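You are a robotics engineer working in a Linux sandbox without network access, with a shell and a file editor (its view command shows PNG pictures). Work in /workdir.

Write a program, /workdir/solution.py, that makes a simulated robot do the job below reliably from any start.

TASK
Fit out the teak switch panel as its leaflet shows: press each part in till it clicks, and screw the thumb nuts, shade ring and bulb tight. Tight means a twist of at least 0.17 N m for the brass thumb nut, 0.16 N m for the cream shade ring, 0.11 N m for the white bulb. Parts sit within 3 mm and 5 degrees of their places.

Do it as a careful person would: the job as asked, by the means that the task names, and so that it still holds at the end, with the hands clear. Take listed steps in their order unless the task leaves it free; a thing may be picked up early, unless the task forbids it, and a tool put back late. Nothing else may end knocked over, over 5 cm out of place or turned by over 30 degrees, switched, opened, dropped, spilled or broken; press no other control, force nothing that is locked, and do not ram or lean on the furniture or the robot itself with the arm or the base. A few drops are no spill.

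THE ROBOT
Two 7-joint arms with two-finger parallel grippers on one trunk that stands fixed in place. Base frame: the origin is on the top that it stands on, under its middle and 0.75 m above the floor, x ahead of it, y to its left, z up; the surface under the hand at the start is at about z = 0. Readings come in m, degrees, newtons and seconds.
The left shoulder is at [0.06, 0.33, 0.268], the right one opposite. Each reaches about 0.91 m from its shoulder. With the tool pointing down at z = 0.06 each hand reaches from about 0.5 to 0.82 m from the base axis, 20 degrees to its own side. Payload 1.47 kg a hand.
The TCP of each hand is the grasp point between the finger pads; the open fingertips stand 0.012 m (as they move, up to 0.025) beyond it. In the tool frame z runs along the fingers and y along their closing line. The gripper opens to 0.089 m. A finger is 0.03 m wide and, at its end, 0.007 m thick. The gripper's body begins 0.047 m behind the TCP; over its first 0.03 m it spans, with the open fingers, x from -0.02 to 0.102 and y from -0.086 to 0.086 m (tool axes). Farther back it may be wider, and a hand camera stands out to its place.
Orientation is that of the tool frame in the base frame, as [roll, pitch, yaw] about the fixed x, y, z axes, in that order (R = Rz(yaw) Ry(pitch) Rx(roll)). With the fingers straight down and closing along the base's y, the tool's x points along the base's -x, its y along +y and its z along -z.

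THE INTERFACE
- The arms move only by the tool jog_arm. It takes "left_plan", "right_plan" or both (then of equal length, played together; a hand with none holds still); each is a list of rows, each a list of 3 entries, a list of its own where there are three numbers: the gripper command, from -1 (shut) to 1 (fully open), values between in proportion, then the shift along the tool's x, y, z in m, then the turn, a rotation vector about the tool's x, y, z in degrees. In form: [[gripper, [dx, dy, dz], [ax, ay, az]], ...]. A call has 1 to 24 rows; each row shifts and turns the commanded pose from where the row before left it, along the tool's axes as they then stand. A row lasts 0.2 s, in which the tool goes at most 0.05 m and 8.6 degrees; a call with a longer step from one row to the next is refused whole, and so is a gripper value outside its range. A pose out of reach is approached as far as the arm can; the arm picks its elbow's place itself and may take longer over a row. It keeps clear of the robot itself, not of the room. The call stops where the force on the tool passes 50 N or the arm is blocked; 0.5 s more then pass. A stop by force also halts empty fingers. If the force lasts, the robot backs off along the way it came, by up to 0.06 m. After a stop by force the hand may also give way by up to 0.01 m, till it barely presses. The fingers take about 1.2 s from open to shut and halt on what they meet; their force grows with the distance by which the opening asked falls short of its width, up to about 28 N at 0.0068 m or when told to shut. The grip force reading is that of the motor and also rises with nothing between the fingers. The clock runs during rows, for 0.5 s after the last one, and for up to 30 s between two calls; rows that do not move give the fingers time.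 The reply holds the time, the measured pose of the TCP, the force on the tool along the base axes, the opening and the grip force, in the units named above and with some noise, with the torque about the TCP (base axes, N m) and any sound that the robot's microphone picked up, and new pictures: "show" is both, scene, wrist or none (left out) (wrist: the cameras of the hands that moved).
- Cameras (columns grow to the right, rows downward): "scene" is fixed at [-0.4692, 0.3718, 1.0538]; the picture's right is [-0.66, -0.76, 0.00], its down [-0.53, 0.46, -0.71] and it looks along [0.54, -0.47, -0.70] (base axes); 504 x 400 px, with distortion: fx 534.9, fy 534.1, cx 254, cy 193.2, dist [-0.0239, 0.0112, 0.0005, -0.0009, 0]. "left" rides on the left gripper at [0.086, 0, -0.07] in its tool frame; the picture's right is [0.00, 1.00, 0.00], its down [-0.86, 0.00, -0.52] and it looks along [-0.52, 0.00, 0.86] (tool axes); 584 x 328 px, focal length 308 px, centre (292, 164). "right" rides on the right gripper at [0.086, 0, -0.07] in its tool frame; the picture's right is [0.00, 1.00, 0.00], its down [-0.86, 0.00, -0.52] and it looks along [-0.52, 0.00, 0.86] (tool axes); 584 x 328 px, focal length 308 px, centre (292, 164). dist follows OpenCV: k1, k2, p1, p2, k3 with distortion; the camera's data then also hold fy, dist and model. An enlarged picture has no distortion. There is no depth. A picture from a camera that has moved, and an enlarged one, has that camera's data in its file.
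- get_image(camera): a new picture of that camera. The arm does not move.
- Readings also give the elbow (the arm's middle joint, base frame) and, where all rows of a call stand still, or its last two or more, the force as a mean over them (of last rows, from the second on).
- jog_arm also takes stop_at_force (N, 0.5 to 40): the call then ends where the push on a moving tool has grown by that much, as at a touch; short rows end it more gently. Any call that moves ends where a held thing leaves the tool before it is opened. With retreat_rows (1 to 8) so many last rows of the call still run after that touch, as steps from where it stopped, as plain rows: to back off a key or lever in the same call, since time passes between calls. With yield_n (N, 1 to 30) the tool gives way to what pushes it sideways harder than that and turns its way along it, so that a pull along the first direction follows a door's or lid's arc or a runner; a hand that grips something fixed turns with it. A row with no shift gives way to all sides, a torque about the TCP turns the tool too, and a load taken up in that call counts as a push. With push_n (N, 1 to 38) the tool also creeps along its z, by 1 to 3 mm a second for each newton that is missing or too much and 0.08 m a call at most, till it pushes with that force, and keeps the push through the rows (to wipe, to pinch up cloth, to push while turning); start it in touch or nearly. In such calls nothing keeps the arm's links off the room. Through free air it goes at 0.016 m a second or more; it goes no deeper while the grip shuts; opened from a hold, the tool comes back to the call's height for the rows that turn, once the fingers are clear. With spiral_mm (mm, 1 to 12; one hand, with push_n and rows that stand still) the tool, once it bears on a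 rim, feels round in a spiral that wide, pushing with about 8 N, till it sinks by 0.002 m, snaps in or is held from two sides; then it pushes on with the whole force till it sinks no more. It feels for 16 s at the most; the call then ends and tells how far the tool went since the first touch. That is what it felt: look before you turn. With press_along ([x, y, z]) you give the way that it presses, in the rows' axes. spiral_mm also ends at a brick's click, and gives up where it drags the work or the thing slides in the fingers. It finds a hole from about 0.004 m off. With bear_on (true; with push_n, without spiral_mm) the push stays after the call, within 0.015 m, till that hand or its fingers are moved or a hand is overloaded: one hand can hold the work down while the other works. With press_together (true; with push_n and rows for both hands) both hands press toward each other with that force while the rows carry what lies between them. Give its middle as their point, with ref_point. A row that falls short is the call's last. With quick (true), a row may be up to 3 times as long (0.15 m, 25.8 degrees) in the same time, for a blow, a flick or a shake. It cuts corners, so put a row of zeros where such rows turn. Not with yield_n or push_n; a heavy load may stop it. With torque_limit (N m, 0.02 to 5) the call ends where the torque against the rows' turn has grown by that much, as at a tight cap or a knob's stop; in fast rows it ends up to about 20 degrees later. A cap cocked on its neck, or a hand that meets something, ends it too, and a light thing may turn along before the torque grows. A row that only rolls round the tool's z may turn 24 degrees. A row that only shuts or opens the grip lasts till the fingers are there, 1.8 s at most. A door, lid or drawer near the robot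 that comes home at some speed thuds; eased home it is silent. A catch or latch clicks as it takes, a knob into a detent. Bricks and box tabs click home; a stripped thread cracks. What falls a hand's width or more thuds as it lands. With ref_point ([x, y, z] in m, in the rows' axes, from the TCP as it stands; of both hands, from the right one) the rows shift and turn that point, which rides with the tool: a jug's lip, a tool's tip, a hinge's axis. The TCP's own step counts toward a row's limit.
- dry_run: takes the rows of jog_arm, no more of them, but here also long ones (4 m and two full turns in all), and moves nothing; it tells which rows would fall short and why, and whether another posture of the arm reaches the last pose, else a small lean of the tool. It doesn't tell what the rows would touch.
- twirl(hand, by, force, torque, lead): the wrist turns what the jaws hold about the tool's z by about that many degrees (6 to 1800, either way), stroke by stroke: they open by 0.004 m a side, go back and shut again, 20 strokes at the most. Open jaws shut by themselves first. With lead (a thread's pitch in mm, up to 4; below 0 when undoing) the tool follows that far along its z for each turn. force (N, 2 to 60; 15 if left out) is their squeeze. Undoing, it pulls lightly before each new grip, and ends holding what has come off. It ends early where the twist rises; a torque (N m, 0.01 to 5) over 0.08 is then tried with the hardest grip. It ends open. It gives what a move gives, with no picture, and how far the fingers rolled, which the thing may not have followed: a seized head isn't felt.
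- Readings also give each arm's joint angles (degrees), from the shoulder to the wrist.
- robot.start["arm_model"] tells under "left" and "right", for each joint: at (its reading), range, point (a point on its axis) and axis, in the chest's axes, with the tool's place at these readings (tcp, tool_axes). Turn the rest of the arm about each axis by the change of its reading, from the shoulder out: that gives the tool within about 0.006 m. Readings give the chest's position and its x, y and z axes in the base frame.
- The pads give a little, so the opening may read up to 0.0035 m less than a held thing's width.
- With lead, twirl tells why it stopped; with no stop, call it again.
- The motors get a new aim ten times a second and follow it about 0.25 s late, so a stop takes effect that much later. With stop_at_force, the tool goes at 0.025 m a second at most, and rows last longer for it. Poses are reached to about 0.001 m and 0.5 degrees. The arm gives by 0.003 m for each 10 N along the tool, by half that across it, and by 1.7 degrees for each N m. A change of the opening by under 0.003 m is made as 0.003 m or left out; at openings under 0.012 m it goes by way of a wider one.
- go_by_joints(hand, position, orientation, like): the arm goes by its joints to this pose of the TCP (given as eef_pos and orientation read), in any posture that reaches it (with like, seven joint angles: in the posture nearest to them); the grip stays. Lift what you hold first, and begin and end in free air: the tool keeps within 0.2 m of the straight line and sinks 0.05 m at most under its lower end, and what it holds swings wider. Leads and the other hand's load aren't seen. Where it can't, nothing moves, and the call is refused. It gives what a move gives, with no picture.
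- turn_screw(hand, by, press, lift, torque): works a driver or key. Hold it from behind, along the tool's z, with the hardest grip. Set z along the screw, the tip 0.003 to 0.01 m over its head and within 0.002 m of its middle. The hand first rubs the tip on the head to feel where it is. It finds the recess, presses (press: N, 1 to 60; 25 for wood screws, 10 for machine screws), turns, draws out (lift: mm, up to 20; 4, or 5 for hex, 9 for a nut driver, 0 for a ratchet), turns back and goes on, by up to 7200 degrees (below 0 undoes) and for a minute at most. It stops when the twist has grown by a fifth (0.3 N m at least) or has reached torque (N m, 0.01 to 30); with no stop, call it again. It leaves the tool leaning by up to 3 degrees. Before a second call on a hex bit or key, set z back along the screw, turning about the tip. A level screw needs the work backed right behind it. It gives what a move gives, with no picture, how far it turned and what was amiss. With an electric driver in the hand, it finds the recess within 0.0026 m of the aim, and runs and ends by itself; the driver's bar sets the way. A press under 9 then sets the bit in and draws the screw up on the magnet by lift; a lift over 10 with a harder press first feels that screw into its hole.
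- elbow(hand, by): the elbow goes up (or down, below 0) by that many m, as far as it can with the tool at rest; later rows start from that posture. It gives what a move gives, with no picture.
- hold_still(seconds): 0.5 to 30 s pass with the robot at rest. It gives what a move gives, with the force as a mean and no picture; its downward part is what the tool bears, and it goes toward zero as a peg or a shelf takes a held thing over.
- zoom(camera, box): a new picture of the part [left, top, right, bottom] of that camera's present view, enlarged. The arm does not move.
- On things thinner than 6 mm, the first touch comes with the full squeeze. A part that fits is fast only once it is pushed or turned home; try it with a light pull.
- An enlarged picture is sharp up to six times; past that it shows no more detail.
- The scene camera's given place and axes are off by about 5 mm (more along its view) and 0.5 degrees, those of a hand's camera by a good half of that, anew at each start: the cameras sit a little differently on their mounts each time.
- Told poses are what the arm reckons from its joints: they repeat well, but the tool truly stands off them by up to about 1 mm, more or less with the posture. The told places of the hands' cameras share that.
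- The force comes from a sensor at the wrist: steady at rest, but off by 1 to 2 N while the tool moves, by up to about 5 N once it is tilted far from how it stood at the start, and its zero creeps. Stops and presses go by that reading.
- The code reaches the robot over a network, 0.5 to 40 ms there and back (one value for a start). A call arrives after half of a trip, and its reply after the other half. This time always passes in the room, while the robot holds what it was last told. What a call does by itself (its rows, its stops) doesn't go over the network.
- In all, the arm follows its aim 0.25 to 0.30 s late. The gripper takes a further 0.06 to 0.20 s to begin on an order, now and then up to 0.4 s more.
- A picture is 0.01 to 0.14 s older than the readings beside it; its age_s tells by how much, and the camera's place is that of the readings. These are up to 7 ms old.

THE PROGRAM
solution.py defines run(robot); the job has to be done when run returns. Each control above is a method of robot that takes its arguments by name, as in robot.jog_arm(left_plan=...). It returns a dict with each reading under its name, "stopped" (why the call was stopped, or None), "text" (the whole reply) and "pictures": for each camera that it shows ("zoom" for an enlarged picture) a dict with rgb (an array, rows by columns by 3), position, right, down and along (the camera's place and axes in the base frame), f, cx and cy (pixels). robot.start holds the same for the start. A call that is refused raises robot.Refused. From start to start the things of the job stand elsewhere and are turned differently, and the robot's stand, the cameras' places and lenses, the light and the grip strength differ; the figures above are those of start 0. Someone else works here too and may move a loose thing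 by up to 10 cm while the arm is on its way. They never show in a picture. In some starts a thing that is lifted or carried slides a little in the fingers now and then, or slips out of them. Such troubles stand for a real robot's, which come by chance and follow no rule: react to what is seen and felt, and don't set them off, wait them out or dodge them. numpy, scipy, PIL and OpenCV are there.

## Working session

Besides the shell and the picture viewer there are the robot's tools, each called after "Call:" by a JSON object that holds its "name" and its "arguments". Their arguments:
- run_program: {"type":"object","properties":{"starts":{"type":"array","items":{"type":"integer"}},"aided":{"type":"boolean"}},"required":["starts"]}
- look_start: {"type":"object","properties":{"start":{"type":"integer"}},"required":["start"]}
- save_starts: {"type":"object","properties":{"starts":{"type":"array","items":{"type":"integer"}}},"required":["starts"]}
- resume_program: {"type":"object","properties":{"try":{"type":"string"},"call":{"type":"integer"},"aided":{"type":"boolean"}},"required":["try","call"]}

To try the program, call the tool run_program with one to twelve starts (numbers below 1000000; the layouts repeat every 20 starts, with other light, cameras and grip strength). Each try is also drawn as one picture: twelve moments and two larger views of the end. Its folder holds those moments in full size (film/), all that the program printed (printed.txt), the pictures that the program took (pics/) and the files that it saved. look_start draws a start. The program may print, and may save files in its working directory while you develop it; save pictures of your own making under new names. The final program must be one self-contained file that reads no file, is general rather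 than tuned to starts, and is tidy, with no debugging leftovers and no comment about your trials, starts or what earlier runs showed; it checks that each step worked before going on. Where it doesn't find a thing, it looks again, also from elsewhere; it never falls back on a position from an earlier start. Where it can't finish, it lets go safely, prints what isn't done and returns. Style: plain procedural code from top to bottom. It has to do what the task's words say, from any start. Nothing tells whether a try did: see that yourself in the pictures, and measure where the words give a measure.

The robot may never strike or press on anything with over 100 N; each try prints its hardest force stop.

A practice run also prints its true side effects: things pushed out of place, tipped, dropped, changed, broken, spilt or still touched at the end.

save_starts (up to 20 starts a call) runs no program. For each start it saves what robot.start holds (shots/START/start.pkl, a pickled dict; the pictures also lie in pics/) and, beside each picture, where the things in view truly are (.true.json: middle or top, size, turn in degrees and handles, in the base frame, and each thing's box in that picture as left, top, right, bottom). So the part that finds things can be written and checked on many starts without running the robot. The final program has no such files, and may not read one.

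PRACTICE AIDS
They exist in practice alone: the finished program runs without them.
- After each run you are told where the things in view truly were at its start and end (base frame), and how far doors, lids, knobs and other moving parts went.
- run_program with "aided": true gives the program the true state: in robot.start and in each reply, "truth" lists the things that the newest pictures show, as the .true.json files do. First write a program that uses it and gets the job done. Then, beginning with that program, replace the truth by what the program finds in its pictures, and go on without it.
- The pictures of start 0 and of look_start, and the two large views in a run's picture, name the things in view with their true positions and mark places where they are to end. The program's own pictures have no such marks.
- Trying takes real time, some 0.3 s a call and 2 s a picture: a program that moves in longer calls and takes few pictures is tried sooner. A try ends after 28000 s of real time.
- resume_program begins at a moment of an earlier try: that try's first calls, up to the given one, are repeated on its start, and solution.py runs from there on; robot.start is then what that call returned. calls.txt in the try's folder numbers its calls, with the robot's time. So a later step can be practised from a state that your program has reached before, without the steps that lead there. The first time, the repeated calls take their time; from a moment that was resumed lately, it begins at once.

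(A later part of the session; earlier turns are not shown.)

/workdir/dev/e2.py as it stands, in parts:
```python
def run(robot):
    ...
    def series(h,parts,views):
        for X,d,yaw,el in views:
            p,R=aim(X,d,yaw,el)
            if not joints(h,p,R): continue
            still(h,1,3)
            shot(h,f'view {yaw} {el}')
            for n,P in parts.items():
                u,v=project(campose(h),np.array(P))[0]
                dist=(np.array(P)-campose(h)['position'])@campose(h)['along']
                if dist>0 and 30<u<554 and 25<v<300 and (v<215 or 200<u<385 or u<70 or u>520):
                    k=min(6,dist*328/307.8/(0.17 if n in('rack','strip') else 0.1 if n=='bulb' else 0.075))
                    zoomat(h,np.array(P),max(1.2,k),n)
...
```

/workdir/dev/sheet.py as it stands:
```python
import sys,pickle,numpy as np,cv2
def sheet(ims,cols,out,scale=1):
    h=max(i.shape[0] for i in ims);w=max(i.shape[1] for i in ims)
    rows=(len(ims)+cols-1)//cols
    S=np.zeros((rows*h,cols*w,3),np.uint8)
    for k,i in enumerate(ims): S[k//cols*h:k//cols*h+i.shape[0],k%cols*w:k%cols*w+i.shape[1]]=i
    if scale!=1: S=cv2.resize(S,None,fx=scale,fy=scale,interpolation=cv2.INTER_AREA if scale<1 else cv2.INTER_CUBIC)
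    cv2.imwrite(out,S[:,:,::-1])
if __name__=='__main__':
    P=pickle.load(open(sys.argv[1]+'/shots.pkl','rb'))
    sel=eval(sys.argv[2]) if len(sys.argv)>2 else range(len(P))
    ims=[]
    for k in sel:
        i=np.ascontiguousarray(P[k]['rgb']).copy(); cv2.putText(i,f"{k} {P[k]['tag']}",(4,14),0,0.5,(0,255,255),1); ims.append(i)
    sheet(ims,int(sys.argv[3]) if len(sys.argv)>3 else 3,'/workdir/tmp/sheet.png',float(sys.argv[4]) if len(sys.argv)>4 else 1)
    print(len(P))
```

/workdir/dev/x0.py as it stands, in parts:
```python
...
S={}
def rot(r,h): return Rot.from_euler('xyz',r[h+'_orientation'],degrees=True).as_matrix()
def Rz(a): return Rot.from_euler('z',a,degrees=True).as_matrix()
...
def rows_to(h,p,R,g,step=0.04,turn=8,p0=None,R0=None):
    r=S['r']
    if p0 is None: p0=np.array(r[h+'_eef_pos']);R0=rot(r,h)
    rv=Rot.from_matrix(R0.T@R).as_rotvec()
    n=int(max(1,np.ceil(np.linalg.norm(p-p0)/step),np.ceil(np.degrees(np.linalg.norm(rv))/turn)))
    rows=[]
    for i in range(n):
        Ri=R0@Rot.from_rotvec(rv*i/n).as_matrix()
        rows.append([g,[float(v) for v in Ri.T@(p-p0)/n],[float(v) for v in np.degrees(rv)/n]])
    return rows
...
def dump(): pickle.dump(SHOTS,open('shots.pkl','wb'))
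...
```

View /workdir/tmp/sheet.png

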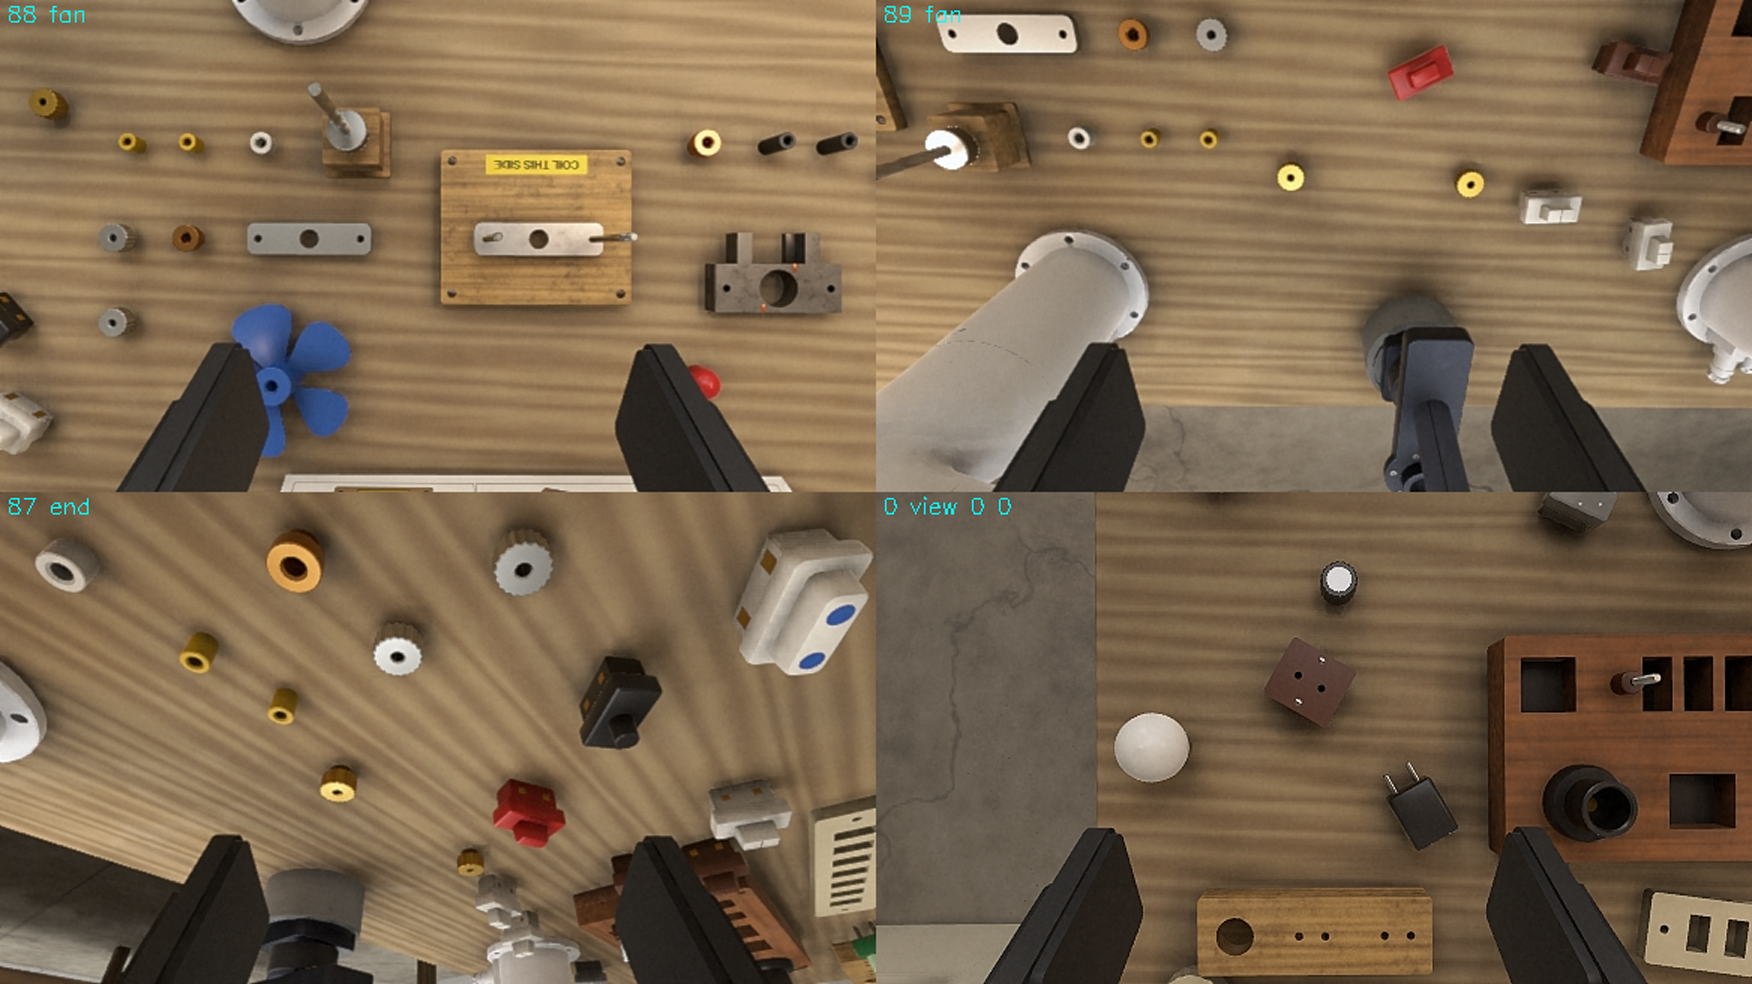

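```bash
cd /workdir; cat > dev/g0.py <<'E'
import cv2
import numpy as np
from scipy.optimize import least_squares
from scipy.spatial import ConvexHull
from scipy.spatial.transform import Rotation

MM = 0.001
UP = np.array([0.0, 0.0, 1.0])

# ---------------------------------------------------------------- poses


def turn(axis, degrees):
    """4x4 turn about the x, y or z axis."""
    pose = np.eye(4)
    i, j = {"x": (1, 2), "y": (2, 0), "z": (0, 1)}[axis]
    c, s = np.cos(np.radians(degrees)), np.sin(np.radians(degrees))
    pose[i, i], pose[i, j], pose[j, i], pose[j, j] = c, -s, s, c
    return pose


def shift(x=0.0, y=0.0, z=0.0):
    pose = np.eye(4)
    pose[:3, 3] = x, y, z
    return pose


def step_pose(step):
    """Pose from three shifts (m) and a rotation vector (rad)."""
    pose = shift(*step[:3])
    pose[:3, :3] = cv2.Rodrigues(np.array(step[3:], float))[0]
    return pose


def pose_step(pose):
    return np.r_[pose[:3, 3], Rotation.from_matrix(pose[:3, :3]).as_rotvec()]


def inverse(pose):
    back = np.eye(4)
    back[:3, :3] = pose[:3, :3].T
    back[:3, 3] = -pose[:3, :3].T @ pose[:3, 3]
    return back


def carried(pose, points):
    return np.asarray(points) @ pose[:3, :3].T + pose[:3, 3]


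def apart(a, b):
    """Distance (m) and angle (degrees) between two poses."""
    cosine = (np.sum(a[:3, :3] * b[:3, :3]) - 1) / 2
    return np.linalg.norm(a[:3, 3] - b[:3, 3]), np.degrees(np.arccos(np.clip(cosine, -1, 1)))


def heading(direction):
    return np.degrees(np.arctan2(direction[1], direction[0]))


# ---------------------------------------------------------------- shapes (given in mm)


def oblong(width, depth, z, radius=0.01, x=0.0, y=0.0):
    angles = np.radians([0, 45, 90] if radius > 0.5 else [45])
    points = []
    for quarter, (sx, sy) in enumerate([(1, 1), (-1, 1), (-1, -1), (1, -1)]):
        for a in angles + quarter * np.pi / 2:
            points.append([x + sx * (width / 2 - radius) + radius * np.cos(a),
                           y + sy * (depth / 2 - radius) + radius * np.sin(a), z])
    return np.array(points) * MM


def circle(radius, z, x=0.0, y=0.0):
    a = np.linspace(0, 2 * np.pi, 24 if radius > 4.5 else 12, endpoint=False)
    return np.stack([x + radius * np.cos(a), y + radius * np.sin(a), z + 0 * a], 1) * MM


def block(width, depth, low, high, radius=2.0, bevels=(0.0, 0.0), taper=0.0):
    """Corner points of a block with rounded uprights and bevelled lower and upper rims."""
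    levels = [(low, bevels[0]), (low + bevels[0], 0), (high - bevels[1], taper), (high, taper + bevels[1])]
    return np.vstack([oblong(width - 2 * less, depth - 2 * less, z, max(radius - less + taper, 0.6))
                      for z, less in levels])


def turned(profile, x=0.0, y=0.0):
    """Corner points of a round body from (radius, height) pairs."""
    return np.vstack([circle(radius, z, x, y) for radius, z in profile])


def convex_body(points):
    """Faces and edges of the hull of some points; each edge knows the normals on its two sides."""
    hull = ConvexHull(points)
    normals = hull.equations[:, :3]
    edges = []
    for face, (corners, neighbours) in enumerate(zip(hull.simplices, hull.neighbors)):
        for k, other in enumerate(neighbours):
            if other > face and normals[face] @ normals[other] < 0.99999:
                edges.append([points[corners[k - 1]], points[corners[k - 2]], normals[face], normals[other]])
    return {"points": points[hull.vertices], "planes": np.unique(hull.equations.round(6), axis=0),
            "edges": np.array(edges)}


def make_shape(bodies, marks=()):
    """A shape of convex bodies; marks are closed outlines, anticlockwise as seen from outside."""
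    bodies = [convex_body(points) for points in bodies]
    edges = [body["edges"] for body in bodies]
    for outline in marks:
        following = np.roll(outline, -1, 0)
        normal = np.cross(outline, following).sum(0)
        normal = np.tile(normal / np.linalg.norm(normal), (len(outline), 1))
        edges.append(np.stack([outline, following, normal, normal], 1))
    edges = np.vstack(edges)
    bend = np.sum(edges[:, 2] * edges[:, 3], 1)
    points = np.vstack([body["points"] for body in bodies])
    middle = (points.min(0) + points.max(0)) / 2
    return {"bodies": bodies, "marks": marks, "edges": edges, "sharp": (bend < 0.4) | (bend > 0.99999),
            "points": points, "middle": middle, "radius": np.linalg.norm(points - middle, axis=1).max()}


# ---------------------------------------------------------------- fitting shapes to pictures


def make_view(picture, camera):
    tones = np.sqrt(picture["rgb"].astype(np.float32) + 4) * 16
    return {"rgb": picture["rgb"], "tones": cv2.GaussianBlur(tones, (0, 0), 0.8), "camera": camera,
            "f": picture["f"], "centre": np.array([picture["cx"], picture["cy"]]) - 0.5}


def told_camera(picture):
    camera = shift(*picture["position"])
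    axes = np.stack([picture["right"], picture["down"], picture["along"]], 1)
    camera[:3, :3] = Rotation.from_matrix(axes).as_matrix()
    return camera


def pixels_of(view, points):
    local = carried(inverse(view["camera"]), points)
    return view["centre"] + view["f"] * local[..., :2] / np.maximum(local[..., 2:], 1e-3)


def in_picture(view, pixels, margin=3):
    height, width = view["rgb"].shape[:2]
    return np.all((pixels > margin) & (pixels < np.array([width, height]) - 1 - margin), -1)


def hidden_by(shape, pose, eye, points, grow):
    """Which points have the shape, grown by so much, between them and the eye."""
    back = inverse(pose)
    eye, points = carried(back, eye), carried(back, points)
    rays = points - eye
    reach = np.clip(rays @ (shape["middle"] - eye) / np.sum(rays * rays, 1), 0, 1)
    near = np.linalg.norm(eye + rays * reach[:, None] - shape["middle"], axis=1) < shape["radius"] + 0.004
    hidden = np.zeros(len(points), bool)
    for body in shape["bodies"] if near.any() else []:
        normals = body["planes"][:, :3]
        outside = normals @ eye + body["planes"][:, 3] - grow
        rate = rays[near] @ normals.T
        crossing = -outside / np.where(np.abs(rate) < 1e-12, 1e-12, rate)
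        enters = np.where(rate < 0, crossing, 0).max(1)
        leaves = np.where(rate >= 0, crossing, 1).min(1)
        hidden[near] |= enters < np.minimum(leaves, 1)
    return hidden


def seen_edges(shape, pose, view, others=(), spacing=4.0):
    """Points along the shape's visible edges and the edges' directions, in the shape's own frame."""
    eye = view["camera"][:3, 3]
    start, end, left, right = shape["edges"].transpose(1, 0, 2)
    sight = carried(inverse(pose), eye) - (start + end) / 2
    distance = np.linalg.norm(sight, axis=1)
    faces_left, faces_right = np.sum(sight * left, 1) > 0, np.sum(sight * right, 1) > 0
    shown = (faces_left != faces_right) | (shape["sharp"] & faces_left)
    start, run, sight, distance = start[shown], (end - start)[shown], sight[shown], distance[shown]
    length = np.linalg.norm(np.cross(run, sight), axis=1) * view["f"] / distance ** 2
    ends = np.cumsum(length)
    at = np.arange(spacing / 2, ends[-1], spacing)
    edge = np.searchsorted(ends, at)
    points = start[edge] + run[edge] * (1 - (ends[edge] - at) / length[edge])[:, None]
    world = carried(pose, points)
    keep = in_picture(view, pixels_of(view, world))
    keep[keep] = ~hidden_by(shape, pose, eye, world[keep], -0.15 * MM)
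    for other, other_pose in others:
        keep[keep] = ~hidden_by(other, other_pose, eye, world[keep], other.get("halo", -0.15 * MM))
    return points[keep], (run / np.linalg.norm(run, axis=1)[:, None])[edge][keep]


def edge_pixels(view, pose, points, directions):
    """Where edge points lie in the picture, and the unit vectors across the edges there."""
    pixels = pixels_of(view, carried(pose, points))
    along = pixels_of(view, carried(pose, points + directions * 1e-4)) - pixels
    along /= np.linalg.norm(along, axis=1)[:, None] + 1e-12
    return pixels, np.stack([-along[:, 1], along[:, 0]], 1)


def nearest_edges(view, pixels, across, reach):
    """For each point, how far across the nearest clear edge lies (px) and how clear it is (0 to 1)."""
    half = int(np.ceil(2 * reach)) + 3
    steps = np.arange(-half, half + 1.0)
    along = np.stack([across[:, 1], -across[:, 0]], 1)
    lines = pixels[:, None] + across[:, None] * steps[None, :, None]
    profile = sum(cv2.remap(view["tones"], (lines + along[:, None] * side).astype(np.float32), None,
                            cv2.INTER_LINEAR, borderMode=cv2.BORDER_REPLICATE) for side in (-1.5, 0, 1.5)) / 3
    slope = np.linalg.norm(profile[:, 2:] - profile[:, :-2], axis=2) / 2
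    before, here, after = slope[:, :-2], slope[:, 1:-1], slope[:, 2:]
    offsets = steps[2:-2] + np.clip((before - after) / (2 * (before - 2 * here + after) - 1e-6), -0.5, 0.5)
    clear = np.where((here > before) & (here >= after), here ** 2 / (here ** 2 + 6.0 ** 2), 0)
    best = np.argmax(clear * np.exp(-0.5 * (offsets / reach) ** 2), 1)
    rows = np.arange(len(pixels))
    return offsets[rows, best], clear[rows, best]


def fit_shape(shape, pose, view, spread, others=(), reaches=(4, 3, 2, 1.5, 1, 1), axes=None):
    """Moves a shape onto the picture's edges.

    spread is how far it may be off in three shifts (mm) and three turns (degrees), about its middle and along
    the given axes. Returns the pose, the share of its edges that the picture shows, and their number.
    """
    spread = np.array(spread, float) * np.repeat([MM, np.pi / 180], 3)
    frame = shift(*carried(pose, shape["middle"]))
    if axes is not None:
        frame[:3, :3] = axes[:3, :3]
    inside = inverse(frame) @ pose
    amounts = np.zeros(6)
    share, points = 0.0, []
    for turn_number, reach in enumerate(reaches):
        if turn_number % 2 == 0:
            points, directions = seen_edges(shape, pose, view, others)
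        if len(points) < 8:
            return pose, 0.0, len(points)
        pixels, across = edge_pixels(view, pose, points, directions)
        offsets, clear = nearest_edges(view, pixels, across, reach)
        share = np.mean(clear * np.exp(-0.5 * (offsets / 1.5) ** 2))
        moved = [frame @ step_pose((amounts + 1e-3 * unit) * spread) @ inside for unit in np.eye(6)]
        rates = np.stack([np.sum((pixels_of(view, carried(m, points)) - pixels) * across, 1) for m in moved], 1) / 1e-3
        change = np.zeros(6)
        for _ in range(3):
            weights = 0.5 * clear / (1 + ((offsets - rates @ change) / (0.6 * reach)) ** 2) ** 2 / reach ** 2
            change = np.linalg.solve(rates.T @ (rates * weights[:, None]) + np.eye(6),
                                     rates.T @ (weights * offsets) - amounts)
        amounts += change
        pose = frame @ step_pose(amounts * spread) @ inside
    return pose, share, len(points)
E
cat > dev/m0.py <<'E'
# parametric models for measuring
from g0 import *
def side_marks(w,ys,dy,z0,z1):
    out=[]
    for s in (1,-1):
        for y in ys:
            o=np.array([[s*w/2,y-dy/2,z0],[s*w/2,y+dy/2,z0],[s*w/2,y+dy/2,z1],[s*w/2,y-dy/2,z1]])*MM
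            out.append(o if s>0 else o[::-1])
    return out
def board(p):
    H=p['H']
    marks=[oblong(p['sw'],p['sd'],H,0.01,p['s0']+p['pitch']*i,p['sy']) for i in range(7)]
    marks+=[oblong(p['rw'],p['rd'],H,0.01,p['rx'],p['ry'])]
    marks+=[oblong(p['kw'],p['kd'],H,0.01,x,p['ky']) for x in (p['k1'],p['k2'])]
    marks+=[oblong(p['fw'],p['fd'],H,0.01,x,p['fy']) for x in (p['f1'],p['f2'])]
    marks+=[circle(p['hin'],p['htop'],p['hx'],p['hy'])]
    bodies=[block(p['L'],p['W'],0,H,p['cr'])]
    for x in (p['t1'],p['t2']):
        bodies+=[turned([(p['tr'],H),(p['tr'],p['th'])],x,p['ty']),turned([(p['ur'],p['th']),(p['ur'],p['uh'])],x,p['ty'])]
    bodies+=[turned([(p['hr'],H),(p['hr'],p['hh']-p['hb']),(p['hr']-p['hb'],p['hh'])],p['hx'],p['hy']),turned([(p['hn'],p['hh']),(p['hn'],p['htop']-1),(p['hn']-1,p['htop'])],p['hx'],p['hy'])]
    return make_shape(bodies,marks)
PB=dict(L=330,W=160,H=30,cr=4,sw=21,sd=39,s0=-117,pitch=29,sy=-45.5,rw=39,rd=39,rx=134.7,ry=-45.5,kw=46.5,kd=39,k1=-38,k2=26,ky=37.3,fw=23,fd=45,f1=-136,f2=-95.5,fy=37.3,
  hx=114,hy=37.3,hin=14,htop=68,hr=27,hh=42,hb=2,hn=18,t1=-143,t2=83,ty=-45.5,tr=8,th=42,ur=3,uh=66)
E
cat > dev/meas.py <<'E'
import pickle,sys
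from m0 import *
from scipy.spatial import cKDTree
from sheet import sheet
np.set_printoptions(precision=3,suppress=True,linewidth=160)
def overlay(view,items,others=(),scale=1,color=(0,255,0)):
    im=cv2.resize(np.ascontiguousarray(view['rgb']),None,fx=scale,fy=scale,interpolation=cv2.INTER_CUBIC)
    for sh,pose in items:
        pts,d=seen_edges(sh,pose,view,others,spacing=3/scale)
        for u,v in (pixels_of(view,carried(pose,pts))+0.5)*scale-0.5: im[int(round(v)),int(round(u))]=color
    return im
def tool_of(p):
    r=p['reading'];h=p['hand'];T=shift(*r[h+'_eef_pos']);T[:3,:3]=Rotation.from_euler('xyz',r[h+'_orientation'],degrees=True).as_matrix();return T
def finger_blocks(gap=88.7):
    b=[]
    for s in (1,-1):
        b.append(np.array([[x,s*y,z] for x in(-17,17) for y,z in[(gap/2-1,14),(gap/2+9,14),(gap/2-1,-50),(gap/2+20,-50)]])*MM)
    sh=make_shape(b);sh['halo']=0.001;return sh
FING=finger_blocks()
def measure(build,p,free,obs,rounds=(3,2,1.5,1,1),pose_free=None,verbose=True):
    """obs: list of dict(view,pose,others,group). each view gets own small camera shift; each group own planar pose"""
    p=dict(p)
    for reach in rounds:
        sh=build(p)
        for o in obs:
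            o['pose'],o['share'],n=fit_shape(sh,o['pose'],o['view'],o['spread'],o['others'],reaches=(reach*1.5,reach,reach))
        shs=[]
        for k in free:
            q=dict(p);q[k]+=0.1;shs.append(build(q))
        A=[];b=[];W=[];nf=len(free)
        for i,o in enumerate(obs):
            v,pose=o['view'],o['pose']
            pts,d=seen_edges(sh,pose,v,o['others'],3.0)
            if len(pts)<5: continue
            px,ac=edge_pixels(v,pose,pts,d); off,cl=nearest_edges(v,px,ac,reach)
            J=np.zeros((len(pts),nf+6*len(obs)))
            for j,s2 in enumerate(shs):
                p2,d2=seen_edges(s2,pose,v,(),0.7); x2,a2=edge_pixels(v,pose,p2,d2)
                dist,ii=cKDTree(np.c_[p2*1000,np.abs(d2)*2]).query(np.c_[pts*1000,np.abs(d)*2])
                J[:,j]=np.where(dist<0.8,np.sum((x2[ii]-px)*a2[ii],1)*np.sign(np.sum(a2[ii]*ac,1))/0.1,0)
            lim=v['f']/np.linalg.norm(v['camera'][:3,3]-pose[:3,3])*MM*2
            J[np.abs(J)>lim]=0
            c=shift(*carried(pose,sh['middle']))
            for j in range(6):
                e=np.zeros(6);e[j]=1e-3*o['spread'][j]*(MM if j<3 else np.pi/180)
                J[:,nf+6*i+j]=np.sum((pixels_of(v,carried(c@step_pose(e)@inverse(c)@pose,pts))-px)*ac,1)/1e-3
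            A.append(J);b.append(off);W.append(cl)
        A=np.vstack(A);b=np.concatenate(b);W=np.concatenate(W);x=np.zeros(A.shape[1])
        for _ in range(4):
            w=W/(1+((b-A@x)/(0.7*reach))**2)**2
            x=np.linalg.solve(A.T@(A*w[:,None])+np.diag([3.0]*nf+[3.0]*(6*len(obs))),A.T@(w*b))
        for j,k in enumerate(free): p[k]+=x[j]
        if verbose: print('reach',reach,'rms',np.sqrt(np.sum(w*b*b)/w.sum()).round(2),'share',np.round([o['share'] for o in obs],2))
    print({k:round(float(v),2) for k,v in p.items()})
    return p
E
cat > dev/t1.py <<'E'
from meas import *
P=pickle.load(open('/workdir/runs/005_start0/shots.pkl','rb'))
T0=shift(0.275,-0.35,0)@turn('z',-90)
sh=board(PB)
obs=[];last=None
for p in P:
    v=make_view(p,told_camera(p)); oth=[(FING,tool_of(p))]
    if p['tag'].startswith('board '):
        pose,s,n=fit_shape(sh,T0,v,[5,5,5,1,1,1],oth,reaches=(6,5,4,3,2,2,1,1)); last=pose
        print(p['tag'],round(s,2),n,pose_step(inverse(T0)@pose)*np.repeat([1000,57.3],3))
        obs.append(dict(view=v,pose=pose,others=oth,spread=[5,5,5,1,1,1]))
    else:
        obs.append(dict(view=v,pose=last,others=oth,spread=[.3,.3,.3,.05,.05,.05]))
p=measure(board,PB,[k for k in PB if k not in('L','W')],obs,(4,3,2,1.5,1,1))
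pickle.dump(p,open('/workdir/tmp/PB.pkl','wb'))
sh=board(p)
sheet([overlay(o['view'],[(sh,o['pose'])],o['others']) for o in [obs[i] for i in (0,1,2,11,13,14,23,24,25)]],3,'/workdir/tmp/sheet.png')
E
cd dev; time python3 t1.py
```

```text
board 0 0 0.81 682 [ 1.063  3.217  3.497 -0.317  0.091  0.232]
board 0 20 0.78 776 [ 1.134  2.913  4.963  0.228 -0.168  0.131]
board -45 10 0.81 703 [ 2.799  2.428  4.018 -0.415 -0.17   0.118]
board -90 10 0.82 698 [ 2.926  0.287  3.899 -0.836 -0.174  0.005]
board -135 15 0.86 679 [ 2.203 -1.185  3.47  -1.396  0.004 -0.004]
board -170 30 0.79 785 [ 0.536 -0.715  4.85   0.045  0.197  0.023]
board -90 35 0.82 647 [ 2.164  0.563  4.944 -0.387 -0.137 -0.033]
board -10 5 0.84 691 [ 1.321  3.336  3.691 -0.156  0.062  0.078]
board 45 20 0.79 681 [-0.372  2.499  4.95   0.113  0.067 -0.009]
board 90 20 0.8 707 [-1.519  1.473  4.584 -0.314  0.327  0.214]
board 90 40 0.8 662 [-1.469  1.552  4.419  0.203  0.425  0.018]
reach 4 rms 1.02 share [0.81 0.63 0.35 0.83 0.87 0.78 0.76 0.76 0.81 0.82 0.86 0.79 0.82 0.59 0.58 0.84 0.84 0.74 0.76 0.84 0.78 0.8  0.8  0.62 0.32 0.8  0.82 0.78 0.83]
reach 3 rms 0.44 share [0.84 0.76 0.62 0.86 0.97 0.82 0.96 0.81 0.85 0.86 0.87 0.84 0.86 0.74 0.73 0.9  0.92 0.86 0.95 0.87 0.84 0.87 0.84 0.71 0.44 0.9  0.92 0.89 0.92]
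reach 2 rms 0.31 share [0.85 0.75 0.69 0.86 0.97 0.82 0.96 0.82 0.86 0.86 0.88 0.84 0.86 0.75 0.75 0.9  0.92 0.86 0.96 0.87 0.84 0.87 0.84 0.78 0.61 0.91 0.93 0.89 0.92]
reach 1.5 rms 0.27 share [0.85 0.75 0.7  0.86 0.97 0.82 0.96 0.82 0.86 0.86 0.88 0.85 0.86 0.74 0.74 0.9  0.92 0.86 0.96 0.87 0.84 0.87 0.85 0.8  0.64 0.91 0.93 0.89 0.92]
reach 1 rms 0.24 share [0.85 0.74 0.7  0.86 0.97 0.81 0.96 0.81 0.86 0.86 0.88 0.84 0.86 0.74 0.74 0.9  0.92 0.86 0.96 0.87 0.84 0.87 0.84 0.8  0.64 0.91 0.93 0.89 0.92]
reach 1 rms 0.25 share [0.84 0.72 0.7  0.85 0.97 0.8  0.96 0.82 0.86 0.86 0.88 0.84 0.87 0.74 0.73 0.89 0.9  0.85 0.96 0.87 0.84 0.87 0.84 0.8  0.64 0.9  0.92 0.89 0.92]
{'L': 330.0, 'W': 160.0, 'H': 30.72, 'cr': 3.69, 'sw': 21.0, 'sd': 38.9, 's0': -117.54, 'pitch': 29.25, 'sy': -45.03, 'rw': 38.81, 'rd': 38.87, 'rx': 134.17, 'ry': -44.99, 'kw': 47.02, 'kd': 38.93, 'k1': -37.98, 'k2': 26.15, 'ky': 37.99, 'fw': 22.88, 'fd': 44.88, 'f1': -135.04, 'f2': -95.1, 'fy': 38.0, 'hx': 112.05, 'hy': 37.74, 'hin': 14.3, 'htop': 65.27, 'hr': 26.83, 'hh': 42.13, 'hb': 3.53, 'hn': 17.8, 't1': -143.46, 't2': 83.31, 'ty': -45.07, 'tr': 7.84, 'th': 43.0, 'ur': 2.79, 'uh': 66.46}
real	1m51.791s
user	2m54.469s
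sys	0m10.891s
```

View /workdir/tmp/sheet.png

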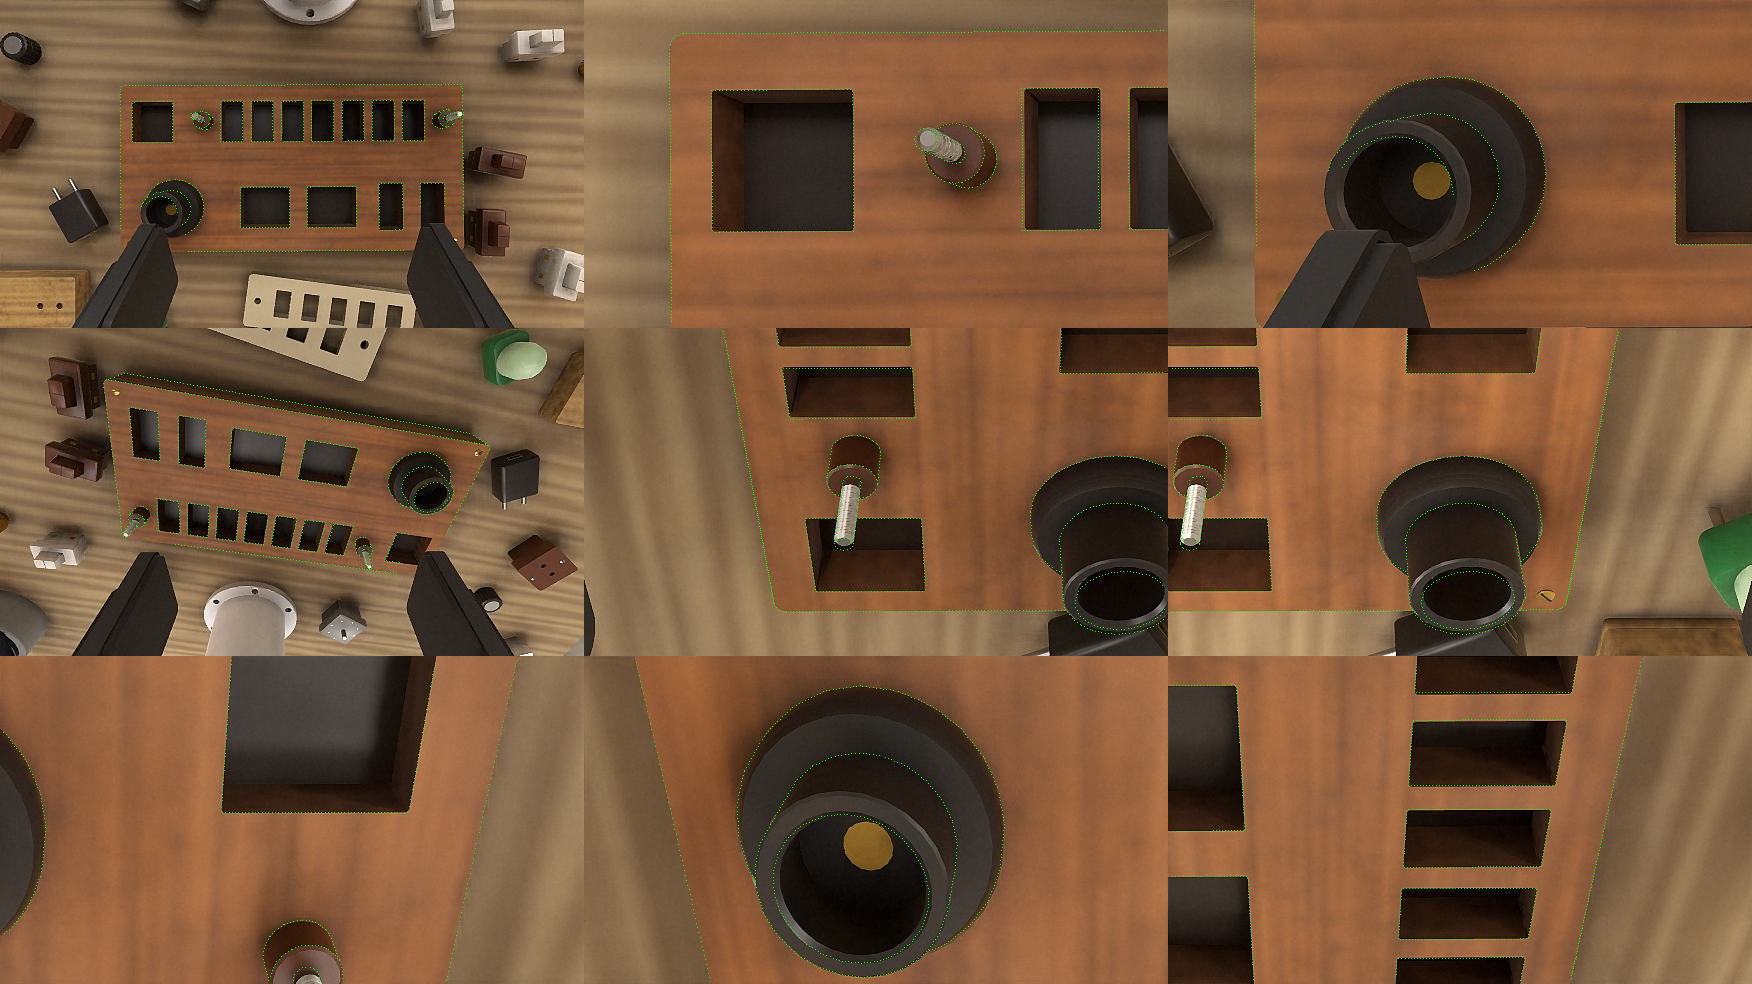

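```bash
cd /workdir/dev; export OMP_NUM_THREADS=1 OPENBLAS_NUM_THREADS=1; cat > t2.py <<'E'
from meas import *
p=pickle.load(open('/workdir/tmp/PB.pkl','rb'))
for k in ('H','htop','hh','th','uh'): p[k]+=1.28
sh=board(p)
T0=shift(0.275,-0.35,0)@turn('z',-90)
def calib(P,T0):
    rel=[]
    for q in P:
        v=make_view(q,told_camera(q)); oth=[(FING,tool_of(q))]
        pose,s,n=fit_shape(sh,T0,v,[5,5,5,.3,.3,.3],oth,reaches=(6,5,4,3,2,2,1,1))
        pose,s,n=fit_shape(sh,pose,v,[5,5,5,1,1,1],oth,reaches=(2,1,1,1))
        print(q['tag'],round(s,2),n)
        if s>0.6: rel.append((v['camera'],inverse(v['camera'])@pose))
    def res(x):
        B=T0@shift(x[6],x[7],x[9])@turn('z',x[8])
        return np.concatenate([pose_step(inverse(B)@c@step_pose(x[:6])@m)*np.repeat([1000,57.3*3],3) for c,m in rel])
    r=least_squares(res,np.zeros(10),x_scale=[.001]*8+[.1,.001])
    print(r.x*np.r_[np.repeat([1000,57.3],3),1000,1000,1,1000]);print(r.fun.reshape(-1,6)/np.repeat([1,3],3))
    return step_pose(r.x[:6])
P=pickle.load(open('/workdir/runs/005_start0/shots.pkl','rb'))
P2=pickle.load(open('/workdir/runs/006_start0/shots.pkl','rb'))
fix=calib([q for q in P if q['tag'].startswith('board ')],T0)
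pickle.dump(fix,open('/workdir/tmp/fix0.pkl','wb'))
for q in P[:12:3]: print(pose_step(inverse(tool_of(q))@told_camera(q)@fix)*np.repeat([1000,57.3],3))
E
time python3 t2.py
```

```text
board 0 0 0.84 689
board 0 20 0.81 774
board -45 10 0.86 699
board -90 10 0.85 710
board -135 15 0.87 678
board -170 30 0.84 780
board -90 35 0.86 646
board -10 5 0.86 694
board 45 20 0.83 678
board 90 20 0.86 703
board 90 40 0.84 658
[-0.156 -0.696  1.046  0.337  0.09   0.231  0.628  0.741 -0.077  0.753]
[[ 0.039 -0.275 -0.007 -0.029 -0.128  0.105]
 [ 0.026 -0.089 -0.028  0.169 -0.228  0.029]
 [ 0.157  0.394 -0.678  0.482 -0.051  0.008]
 [-0.107 -0.127 -0.052  0.173 -0.103 -0.07 ]
 [ 0.105  0.169  0.09   0.098  0.01  -0.048]
 [-0.121 -0.115 -0.102  0.131 -0.011  0.036]
 [-0.002 -0.058 -0.134  0.104  0.194  0.013]
 [-0.148  0.06  -0.122  0.09  -0.052 -0.027]
 [ 0.002 -0.291  0.313  0.16  -0.238 -0.118]
 [-0.132  0.186  0.314  0.016 -0.102  0.053]
 [ 0.182  0.145  0.407 -0.014 -0.148  0.019]]
[ 87.086  -1.443 -68.906 -24.362 -24.036  87.88 ]
[ 87.086  -1.443 -68.906 -24.357 -24.031  87.881]
[ 87.086  -1.443 -68.906 -24.357 -24.031  87.881]
[ 85.656  -0.614 -69.469 -24.312 -23.952  87.901]
real	0m1.227s
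user	0m1.019s
sys	0m0.134s
```

```bash
cd /workdir/dev; cat > t3.py <<'E'
from meas import *
for run in ('005','006'):
  P=pickle.load(open(f'/workdir/runs/{run}_start0/shots.pkl','rb'))
  for h in ('left','right'):
    Q=[q for q in P if q['hand']==h and q['f']<310]
    if not Q: continue
    A=np.vstack([np.c_[tool_of(q)[:3,:3],np.eye(3)] for q in Q]); b=np.concatenate([q['position']-tool_of(q)[:3,3] for q in Q])
    x=np.linalg.lstsq(A,b,rcond=None)[0]
    print(h,x*1000,'res',np.abs(A@x-b).max()*1000)
    for q in Q: print('   ',q['tag'],pose_step(inverse(tool_of(q))@told_camera(q))*np.repeat([1000,57.3],3))
E
python3 t3.py
```

```text
right [ 86.21    0.036 -69.653  -0.459  -0.947   0.782] res 0.3766642460888012
    board 0 0 [ 87.032  -1.289 -70.161 -24.494 -24.405  87.629]
    board 0 20 [ 86.819  -0.7   -70.097 -24.479 -24.47   87.629]
    board -45 10 [ 86.112  -0.689 -70.742 -24.49  -24.391  87.638]
    board -90 10 [ 85.6    -0.46  -70.725 -24.445 -24.322  87.65 ]
    board -135 15 [ 85.558   0.404 -70.626 -24.448 -24.358  87.605]
    board -170 30 [ 85.456   0.848 -70.574 -24.33  -24.321  87.586]
    board -90 35 [ 85.338  -0.4   -70.354 -24.413 -24.391  87.618]
    board -10 5 [ 86.637  -0.984 -69.915 -24.509 -24.464  87.594]
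    board 45 20 [ 87.643  -0.395 -70.217 -24.377 -24.478  87.561]
    board 90 20 [ 87.234   0.58  -70.399 -24.368 -24.542  87.59 ]
    board 90 40 [ 86.925   0.431 -70.598 -24.333 -24.492  87.576]
left [ 86.324  -0.038 -70.053  -0.61   -0.851   0.628] res 0.27489974283828944
    view 0 0 [ 87.152  -0.7   -70.519 -24.46  -24.421  87.581]
    view -90 58 [ 85.206  -0.711 -70.501 -24.441 -24.377  87.655]
    view 180 50 [ 85.478   0.796 -70.49  -24.353 -24.345  87.594]
    view -30 58 [ 86.204  -1.093 -70.418 -24.423 -24.433  87.644]
    view -130 50 [ 85.122  -0.043 -70.24  -24.388 -24.32   87.603]
    end [ 85.122  -0.043 -70.24  -24.392 -24.322  87.598]
    fan [ 87.12   -1.    -70.11  -24.412 -24.447  87.585]
    fan [ 85.939   0.995 -70.731 -24.366 -24.408  87.657]
right [ 86.291   0.048 -69.744  -0.331  -0.785   0.617] res 0.22212297825500993
    view 0 0 [ 86.717  -0.546 -70.118 -24.449 -24.393  87.623]
    view -90 50 [ 85.443  -0.397 -70.18  -24.451 -24.376  87.622]
    view 180 50 [ 85.609   0.981 -70.196 -24.316 -24.401  87.616]
    view -10 55 [ 86.359  -0.949 -70.208 -24.428 -24.406  87.65 ]
    view 90 50 [ 86.64    0.283 -70.693 -24.376 -24.422  87.595]
    view -170 25 [ 86.108   0.881 -70.449 -24.364 -24.378  87.579]
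    view 0 10 [ 86.907  -0.819 -70.12  -24.492 -24.484  87.607]
```

```bash
cd /workdir/dev; export OMP_NUM_THREADS=1 OPENBLAS_NUM_THREADS=1; cat >> m0.py <<'E'
def module(p):
    return make_shape([block(p['lw'],p['ld'],0,p['z1'],p['lr'],(p['lb'],0)),block(24,46,p['z1'],p['z2'],p['r'],(p['b0'],p['b1'])),block(p['kw'],p['kd'],p['z2'],44,p['kr'],(0,p['kb']),p['kt'])],side_marks(p['lw'],(p['my'],-p['my']),p['md'],p['m0'],p['m1']))
PM=dict(lw=20,ld=38,lr=1.5,lb=1.5,z1=18,z2=30,r=2,b0=1,b1=1,kw=13,kd=24,kr=2,kb=1,kt=1.2,my=10,md=5,m0=6,m1=12)
def bell(p):
    return make_shape([block(p['lw'],p['ld'],0,p['z1'],p['lr'],(p['lb'],0)),block(24,46,p['z1'],p['z2'],p['r'],(p['b0'],p['b1'])),turned([(p['kw']/2,p['z2']),(p['kw']/2-p['kt'],43),(p['kw']/2-p['kt']-0.7,44)])],side_marks(p['lw'],(p['my'],-p['my']),p['md'],p['m0'],p['m1']))
def fuse(p):
    return make_shape([block(p['lw'],p['ld'],0,p['z1'],p['lr'],(p['lb'],0)),block(28,52,p['z1'],p['z2'],p['r'],(p['b0'],p['b1'])),block(p['kw'],p['kd'],p['z2'],44.2,p['kr'],(0,p['kb']),p['kt'])],side_marks(p['lw'],(p['my'],-p['my']),p['md'],p['m0'],p['m1'])+[circle(p['dr'],44.4,0,s*p['dy']) for s in(1,-1)])
PF=dict(lw=22,ld=44,lr=1.5,lb=1.5,z1=18,z2=30,r=4,b0=1.5,b1=1.5,kw=16,kd=42,kr=4,kb=1.5,kt=1,my=14,md=7,m0=4,m1=14,dr=4.5,dy=11)
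def socket(p):
    return make_shape([block(p['lw'],p['ld'],0,p['z1'],p['lr'],(p['lb'],0)),block(52,46,p['z1'],30,p['r'])],[circle(p['hr'],30,s*p['hx'],0) for s in(1,-1)]+[circle(p['sr'],30.3,0,s*p['sy']) for s in(1,-1)])
PS=dict(lw=46,ld=38,lr=1.5,lb=1.5,z1=18,r=3,hr=2.7,hx=9.5,sr=2.4,sy=17)
def reg(p):
    return make_shape([block(p['lw'],p['lw'],0,p['z1'],p['lr'],(p['lb'],0)),block(46,46,p['z1'],p['z2'],p['r'],(p['b0'],p['b1'])),turned([(p['sr'],p['z2']),(p['sr'],41),(p['sr']-1,42)])])
PR=dict(lw=38,lr=1.5,lb=1.5,z1=18,z2=30,r=3,b0=1,b1=1,sr=3)
def nut(p):
    return make_shape([turned([(p['cr'],0),(p['cr'],p['z1'])]),turned([(p['r'],p['z1']),(p['r'],p['h'])])],[circle(p['hr'],p['h'])])
PN=dict(cr=8,z1=5,r=11.6,hr=3.3,h=18)
def ring(p):
    return make_shape([turned([(p['r'],0),(p['r'],p['h'])])],[circle(p['hr'],p['h'])])
PG=dict(r=26.5,hr=18.8,h=16)
PK=dict(r=13.5,hr=9,h=20)
def bulb(p):
    return make_shape([turned([(p['cr']-1.5,0),(p['cr'],2),(p['cr'],p['z1'])]),turned([(p['r1'],p['z1']),(p['r2'],p['z2']),(p['r3'],p['z3'])]+[(p['R']*np.cos(a),p['c']+p['R']*np.sin(a)) for a in np.radians([-20,0,20,40,60,80])])])
PU=dict(cr=13,z1=22,r1=13,z2=33,r2=16,z3=42,r3=19,R=22.5,c=55.5)
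def charger(p):
    return make_shape([turned([(p['pr']-.7,0),(p['pr'],1),(p['pr'],p['z1'])],s*p['px']) for s in(1,-1)]+[block(36,22,p['z1'],60,p['r'],(p['b'],p['b']))])
PC=dict(pr=2.2,px=9.5,z1=16,r=3,b=1.5)
def night(p):
    return make_shape([turned([(p['pr']-.7,0),(p['pr'],1),(p['pr'],p['z1'])],s*p['px']) for s in(1,-1)]+[block(36,26,p['z1'],p['z2'],p['r'],(p['b'],p['b1'])),turned([(p['R0'],p['z2'])]+[(p['R']*np.cos(a),p['c']+(62-p['c'])*np.sin(a)) for a in np.radians([0,25,50,75])])])
PL=dict(pr=2.2,px=9.5,z1=16,z2=36,r=5,b=1.5,b1=2,R0=12,R=12,c=50)
def strip(p):
    return make_shape([block(250,54,0,10,p['r'])],[oblong(p['w'],p['d'],10,.01,p['pitch']*(i-3)) for i in range(7)]+[circle(p['hr'],10,s*p['hx']) for s in (1,-1)])
PT=dict(r=4,w=17,d=29,pitch=29.25,hr=3.5,hx=113.4)
def rack(p):
    return make_shape([block(p['L'],p['W'],0,p['H'],3)],[circle(p['R'],p['H'],p['X'])]+[circle(p['r'],p['H'],p[k]+s*9.5) for k in('a','b') for s in(1,-1)])
PA=dict(L=170,W=56,H=22,R=13.7,X=58,r=3,a=2,b=-60)
E
cat > t4.py <<'E'
from meas import *
P=pickle.load(open('/workdir/runs/006_start0/shots.pkl','rb'))
P1=pickle.load(open('/workdir/runs/005_start0/shots.pkl','rb'))
fix=pickle.load(open('/workdir/tmp/fix0.pkl','rb'))
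def at(x,y,yaw): return shift(x,y,0)@turn('z',yaw)
JOBS={'red':(module,PM,at(.264,.019,26)),'white':(module,PM,at(.382,-.08,74)),'bell':(bell,dict(PM,kw=12,kt=.5),at(.356,.083,132)),'fuse':(fuse,PF,at(.44,.096,-32)),'nut':(nut,PN,at(.178,.121,0)),
 'bsock':(socket,PS,at(.227,-.652,60)),'reg':(reg,PR,at(.084,-.451,65)),'ring':(ring,PG,at(.472,-.744,0)),'knob':(ring,PK,at(.151,-.634,0)),'bulb':(bulb,PU,at(.272,-.756,0)),
 'charger':(charger,PC,shift(.316,-.573,.011)@turn('z',119)@turn('x',-90)@shift(0,0,-.03)),'night':(night,PL,at(.423,-.494,33)),'strip':(strip,PT,at(.428,-.274,-98)),'rack':(rack,PA,at(.417,-.651,-90))}
ims=[]
for n in sys.argv[1:]:
    b,p,T=JOBS[n];sh=b(p);obs=[]
    for q in (P if n!='strip' else [P1[i] for i in (7,8,9,10,12)]):
        if q['tag']!=n and n!='strip': continue
        v=make_view(q,told_camera(q)@(fix if q['hand']=='right' else np.eye(4)));oth=[(FING,tool_of(q))]
        best=max((fit_shape(sh,shift(dx,dy,.0007)@(T if f==0 else shift(*T[:3,3]+T[:3,:3]@[0,0,.03])@turn('z',180)@shift(*-(T[:3,3]+T[:3,:3]@[0,0,.03]))@T),v,[4,4,1,.2,.2,2],oth,reaches=(10,8,6,4,3,2,2)) for dx in(-.002,.002) for dy in(-.002,.002) for f in ((0,1) if n=='charger' else (0,))),key=lambda r:r[1])
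        obs.append(dict(view=v,pose=best[0],others=oth,spread=[2,2,1,.2,.2,1]))
    print(n)
    p=measure(b,p,[k for k in p if not(n=='bell' and k in('kd','kr','kb'))],obs,(5,4,3,2,2),verbose=False)
    print(np.round([o['share'] for o in obs],2))
    ims+=[overlay(o['view'],[(b(p),o['pose'])],o['others'])[:,110:474] for o in obs[-3:]]
sheet(ims,6,'/workdir/tmp/sheet_%s.png'%sys.argv[1])
E
(python3 t4.py red white bell fuse nut bsock > ../tmp/o1.txt 2>&1 &  python3 t4.py reg ring knob bulb charger night strip rack > ../tmp/o2.txt 2>&1; wait); cat ../tmp/o1.txt ../tmp/o2.txt
```

```text
red
{'lw': 20.22, 'ld': 38.65, 'lr': 1.98, 'lb': 2.18, 'z1': 18.22, 'z2': 31.35, 'r': 1.8, 'b0': 1.0, 'b1': 1.99, 'kw': 13.0, 'kd': 23.66, 'kr': 1.8, 'kb': 1.01, 'kt': 1.17, 'my': 10.15, 'md': 5.6, 'm0': 7.6, 'm1': 12.61}
[0.77 0.76 0.3  0.74 0.73]
white
{'lw': 20.22, 'ld': 37.63, 'lr': 0.67, 'lb': 1.99, 'z1': 18.33, 'z2': 30.52, 'r': 1.32, 'b0': 0.91, 'b1': 1.27, 'kw': 12.99, 'kd': 23.56, 'kr': -0.09, 'kb': 0.47, 'kt': 1.21, 'my': 10.08, 'md': 5.15, 'm0': 7.54, 'm1': 12.05}
[0.67 0.61 0.62 0.64]
bell
{'lw': 20.29, 'ld': 37.79, 'lr': 1.39, 'lb': 1.99, 'z1': 18.62, 'z2': 30.37, 'r': 1.77, 'b0': 0.16, 'b1': 1.3, 'kw': 12.64, 'kd': 24.0, 'kr': 2.0, 'kb': 1.0, 'kt': 0.33, 'my': 10.1, 'md': 5.48, 'm0': 7.28, 'm1': 12.18}
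[0.75 0.8  0.81 0.74 0.79]
fuse
{'lw': 22.31, 'ld': 44.37, 'lr': 1.27, 'lb': 2.36, 'z1': 17.87, 'z2': 29.5, 'r': 3.23, 'b0': 1.18, 'b1': 1.78, 'kw': 15.77, 'kd': 41.15, 'kr': 2.52, 'kb': 1.13, 'kt': 0.86, 'my': 14.06, 'md': 7.13, 'm0': 4.47, 'm1': 13.96, 'dr': 4.58, 'dy': 11.09}
[0.84 0.74 0.75 0.75 0.23]
nut
{'cr': 7.85, 'z1': 6.38, 'r': 11.85, 'hr': 3.15, 'h': 17.28}
[0.58 0.73 0.31 0.75]
bsock
{'lw': 45.12, 'ld': 37.54, 'lr': -0.36, 'lb': 1.69, 'z1': 17.44, 'r': 2.98, 'hr': 2.75, 'hx': 9.49, 'sr': 2.38, 'sy': 16.96}
[0.67 0.78 0.74 0.78 0.75 0.7 ]
reg
{'lw': 37.2, 'lr': 1.15, 'lb': 1.75, 'z1': 18.29, 'z2': 29.93, 'r': 3.39, 'b0': 1.36, 'b1': 1.09, 'sr': 3.01}
[0.63]
ring
{'r': 26.75, 'hr': 18.94, 'h': 14.73}
[0.59 0.46]
knob
{'r': 13.72, 'hr': 8.94, 'h': 18.65}
[0.65 0.64 0.54 0.63 0.67]
bulb
{'cr': 12.56, 'z1': 21.52, 'r1': 13.53, 'z2': 32.81, 'r2': 15.79, 'z3': 41.8, 'r3': 18.8, 'R': 22.86, 'c': 54.49}
[0.84 0.75 0.61 0.64 0.76 0.75]
charger
{'pr': 1.89, 'px': 9.52, 'z1': 16.52, 'r': 4.12, 'b': 1.26}
[0.7  0.79 0.77 0.69 0.68 0.74]
night
{'pr': 2.35, 'px': 9.69, 'z1': 15.59, 'z2': 35.42, 'r': 5.59, 'b': 1.43, 'b1': 2.02, 'R0': 12.17, 'R': 12.62, 'c': 47.8}
[0.79 0.68 0.77]
strip
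{'r': 4.36, 'w': 15.77, 'd': 27.84, 'pitch': 29.03, 'hr': 3.11, 'hx': 113.1}
[0.93 0.9  0.91 0.86 0.9 ]
rack
{'L': 170.34, 'W': 56.12, 'H': 21.74, 'R': 13.73, 'X': 58.08, 'r': 2.97, 'a': 2.01, 'b': -60.09}
[0.85 0.76 0.76 0.8  0.84]
```

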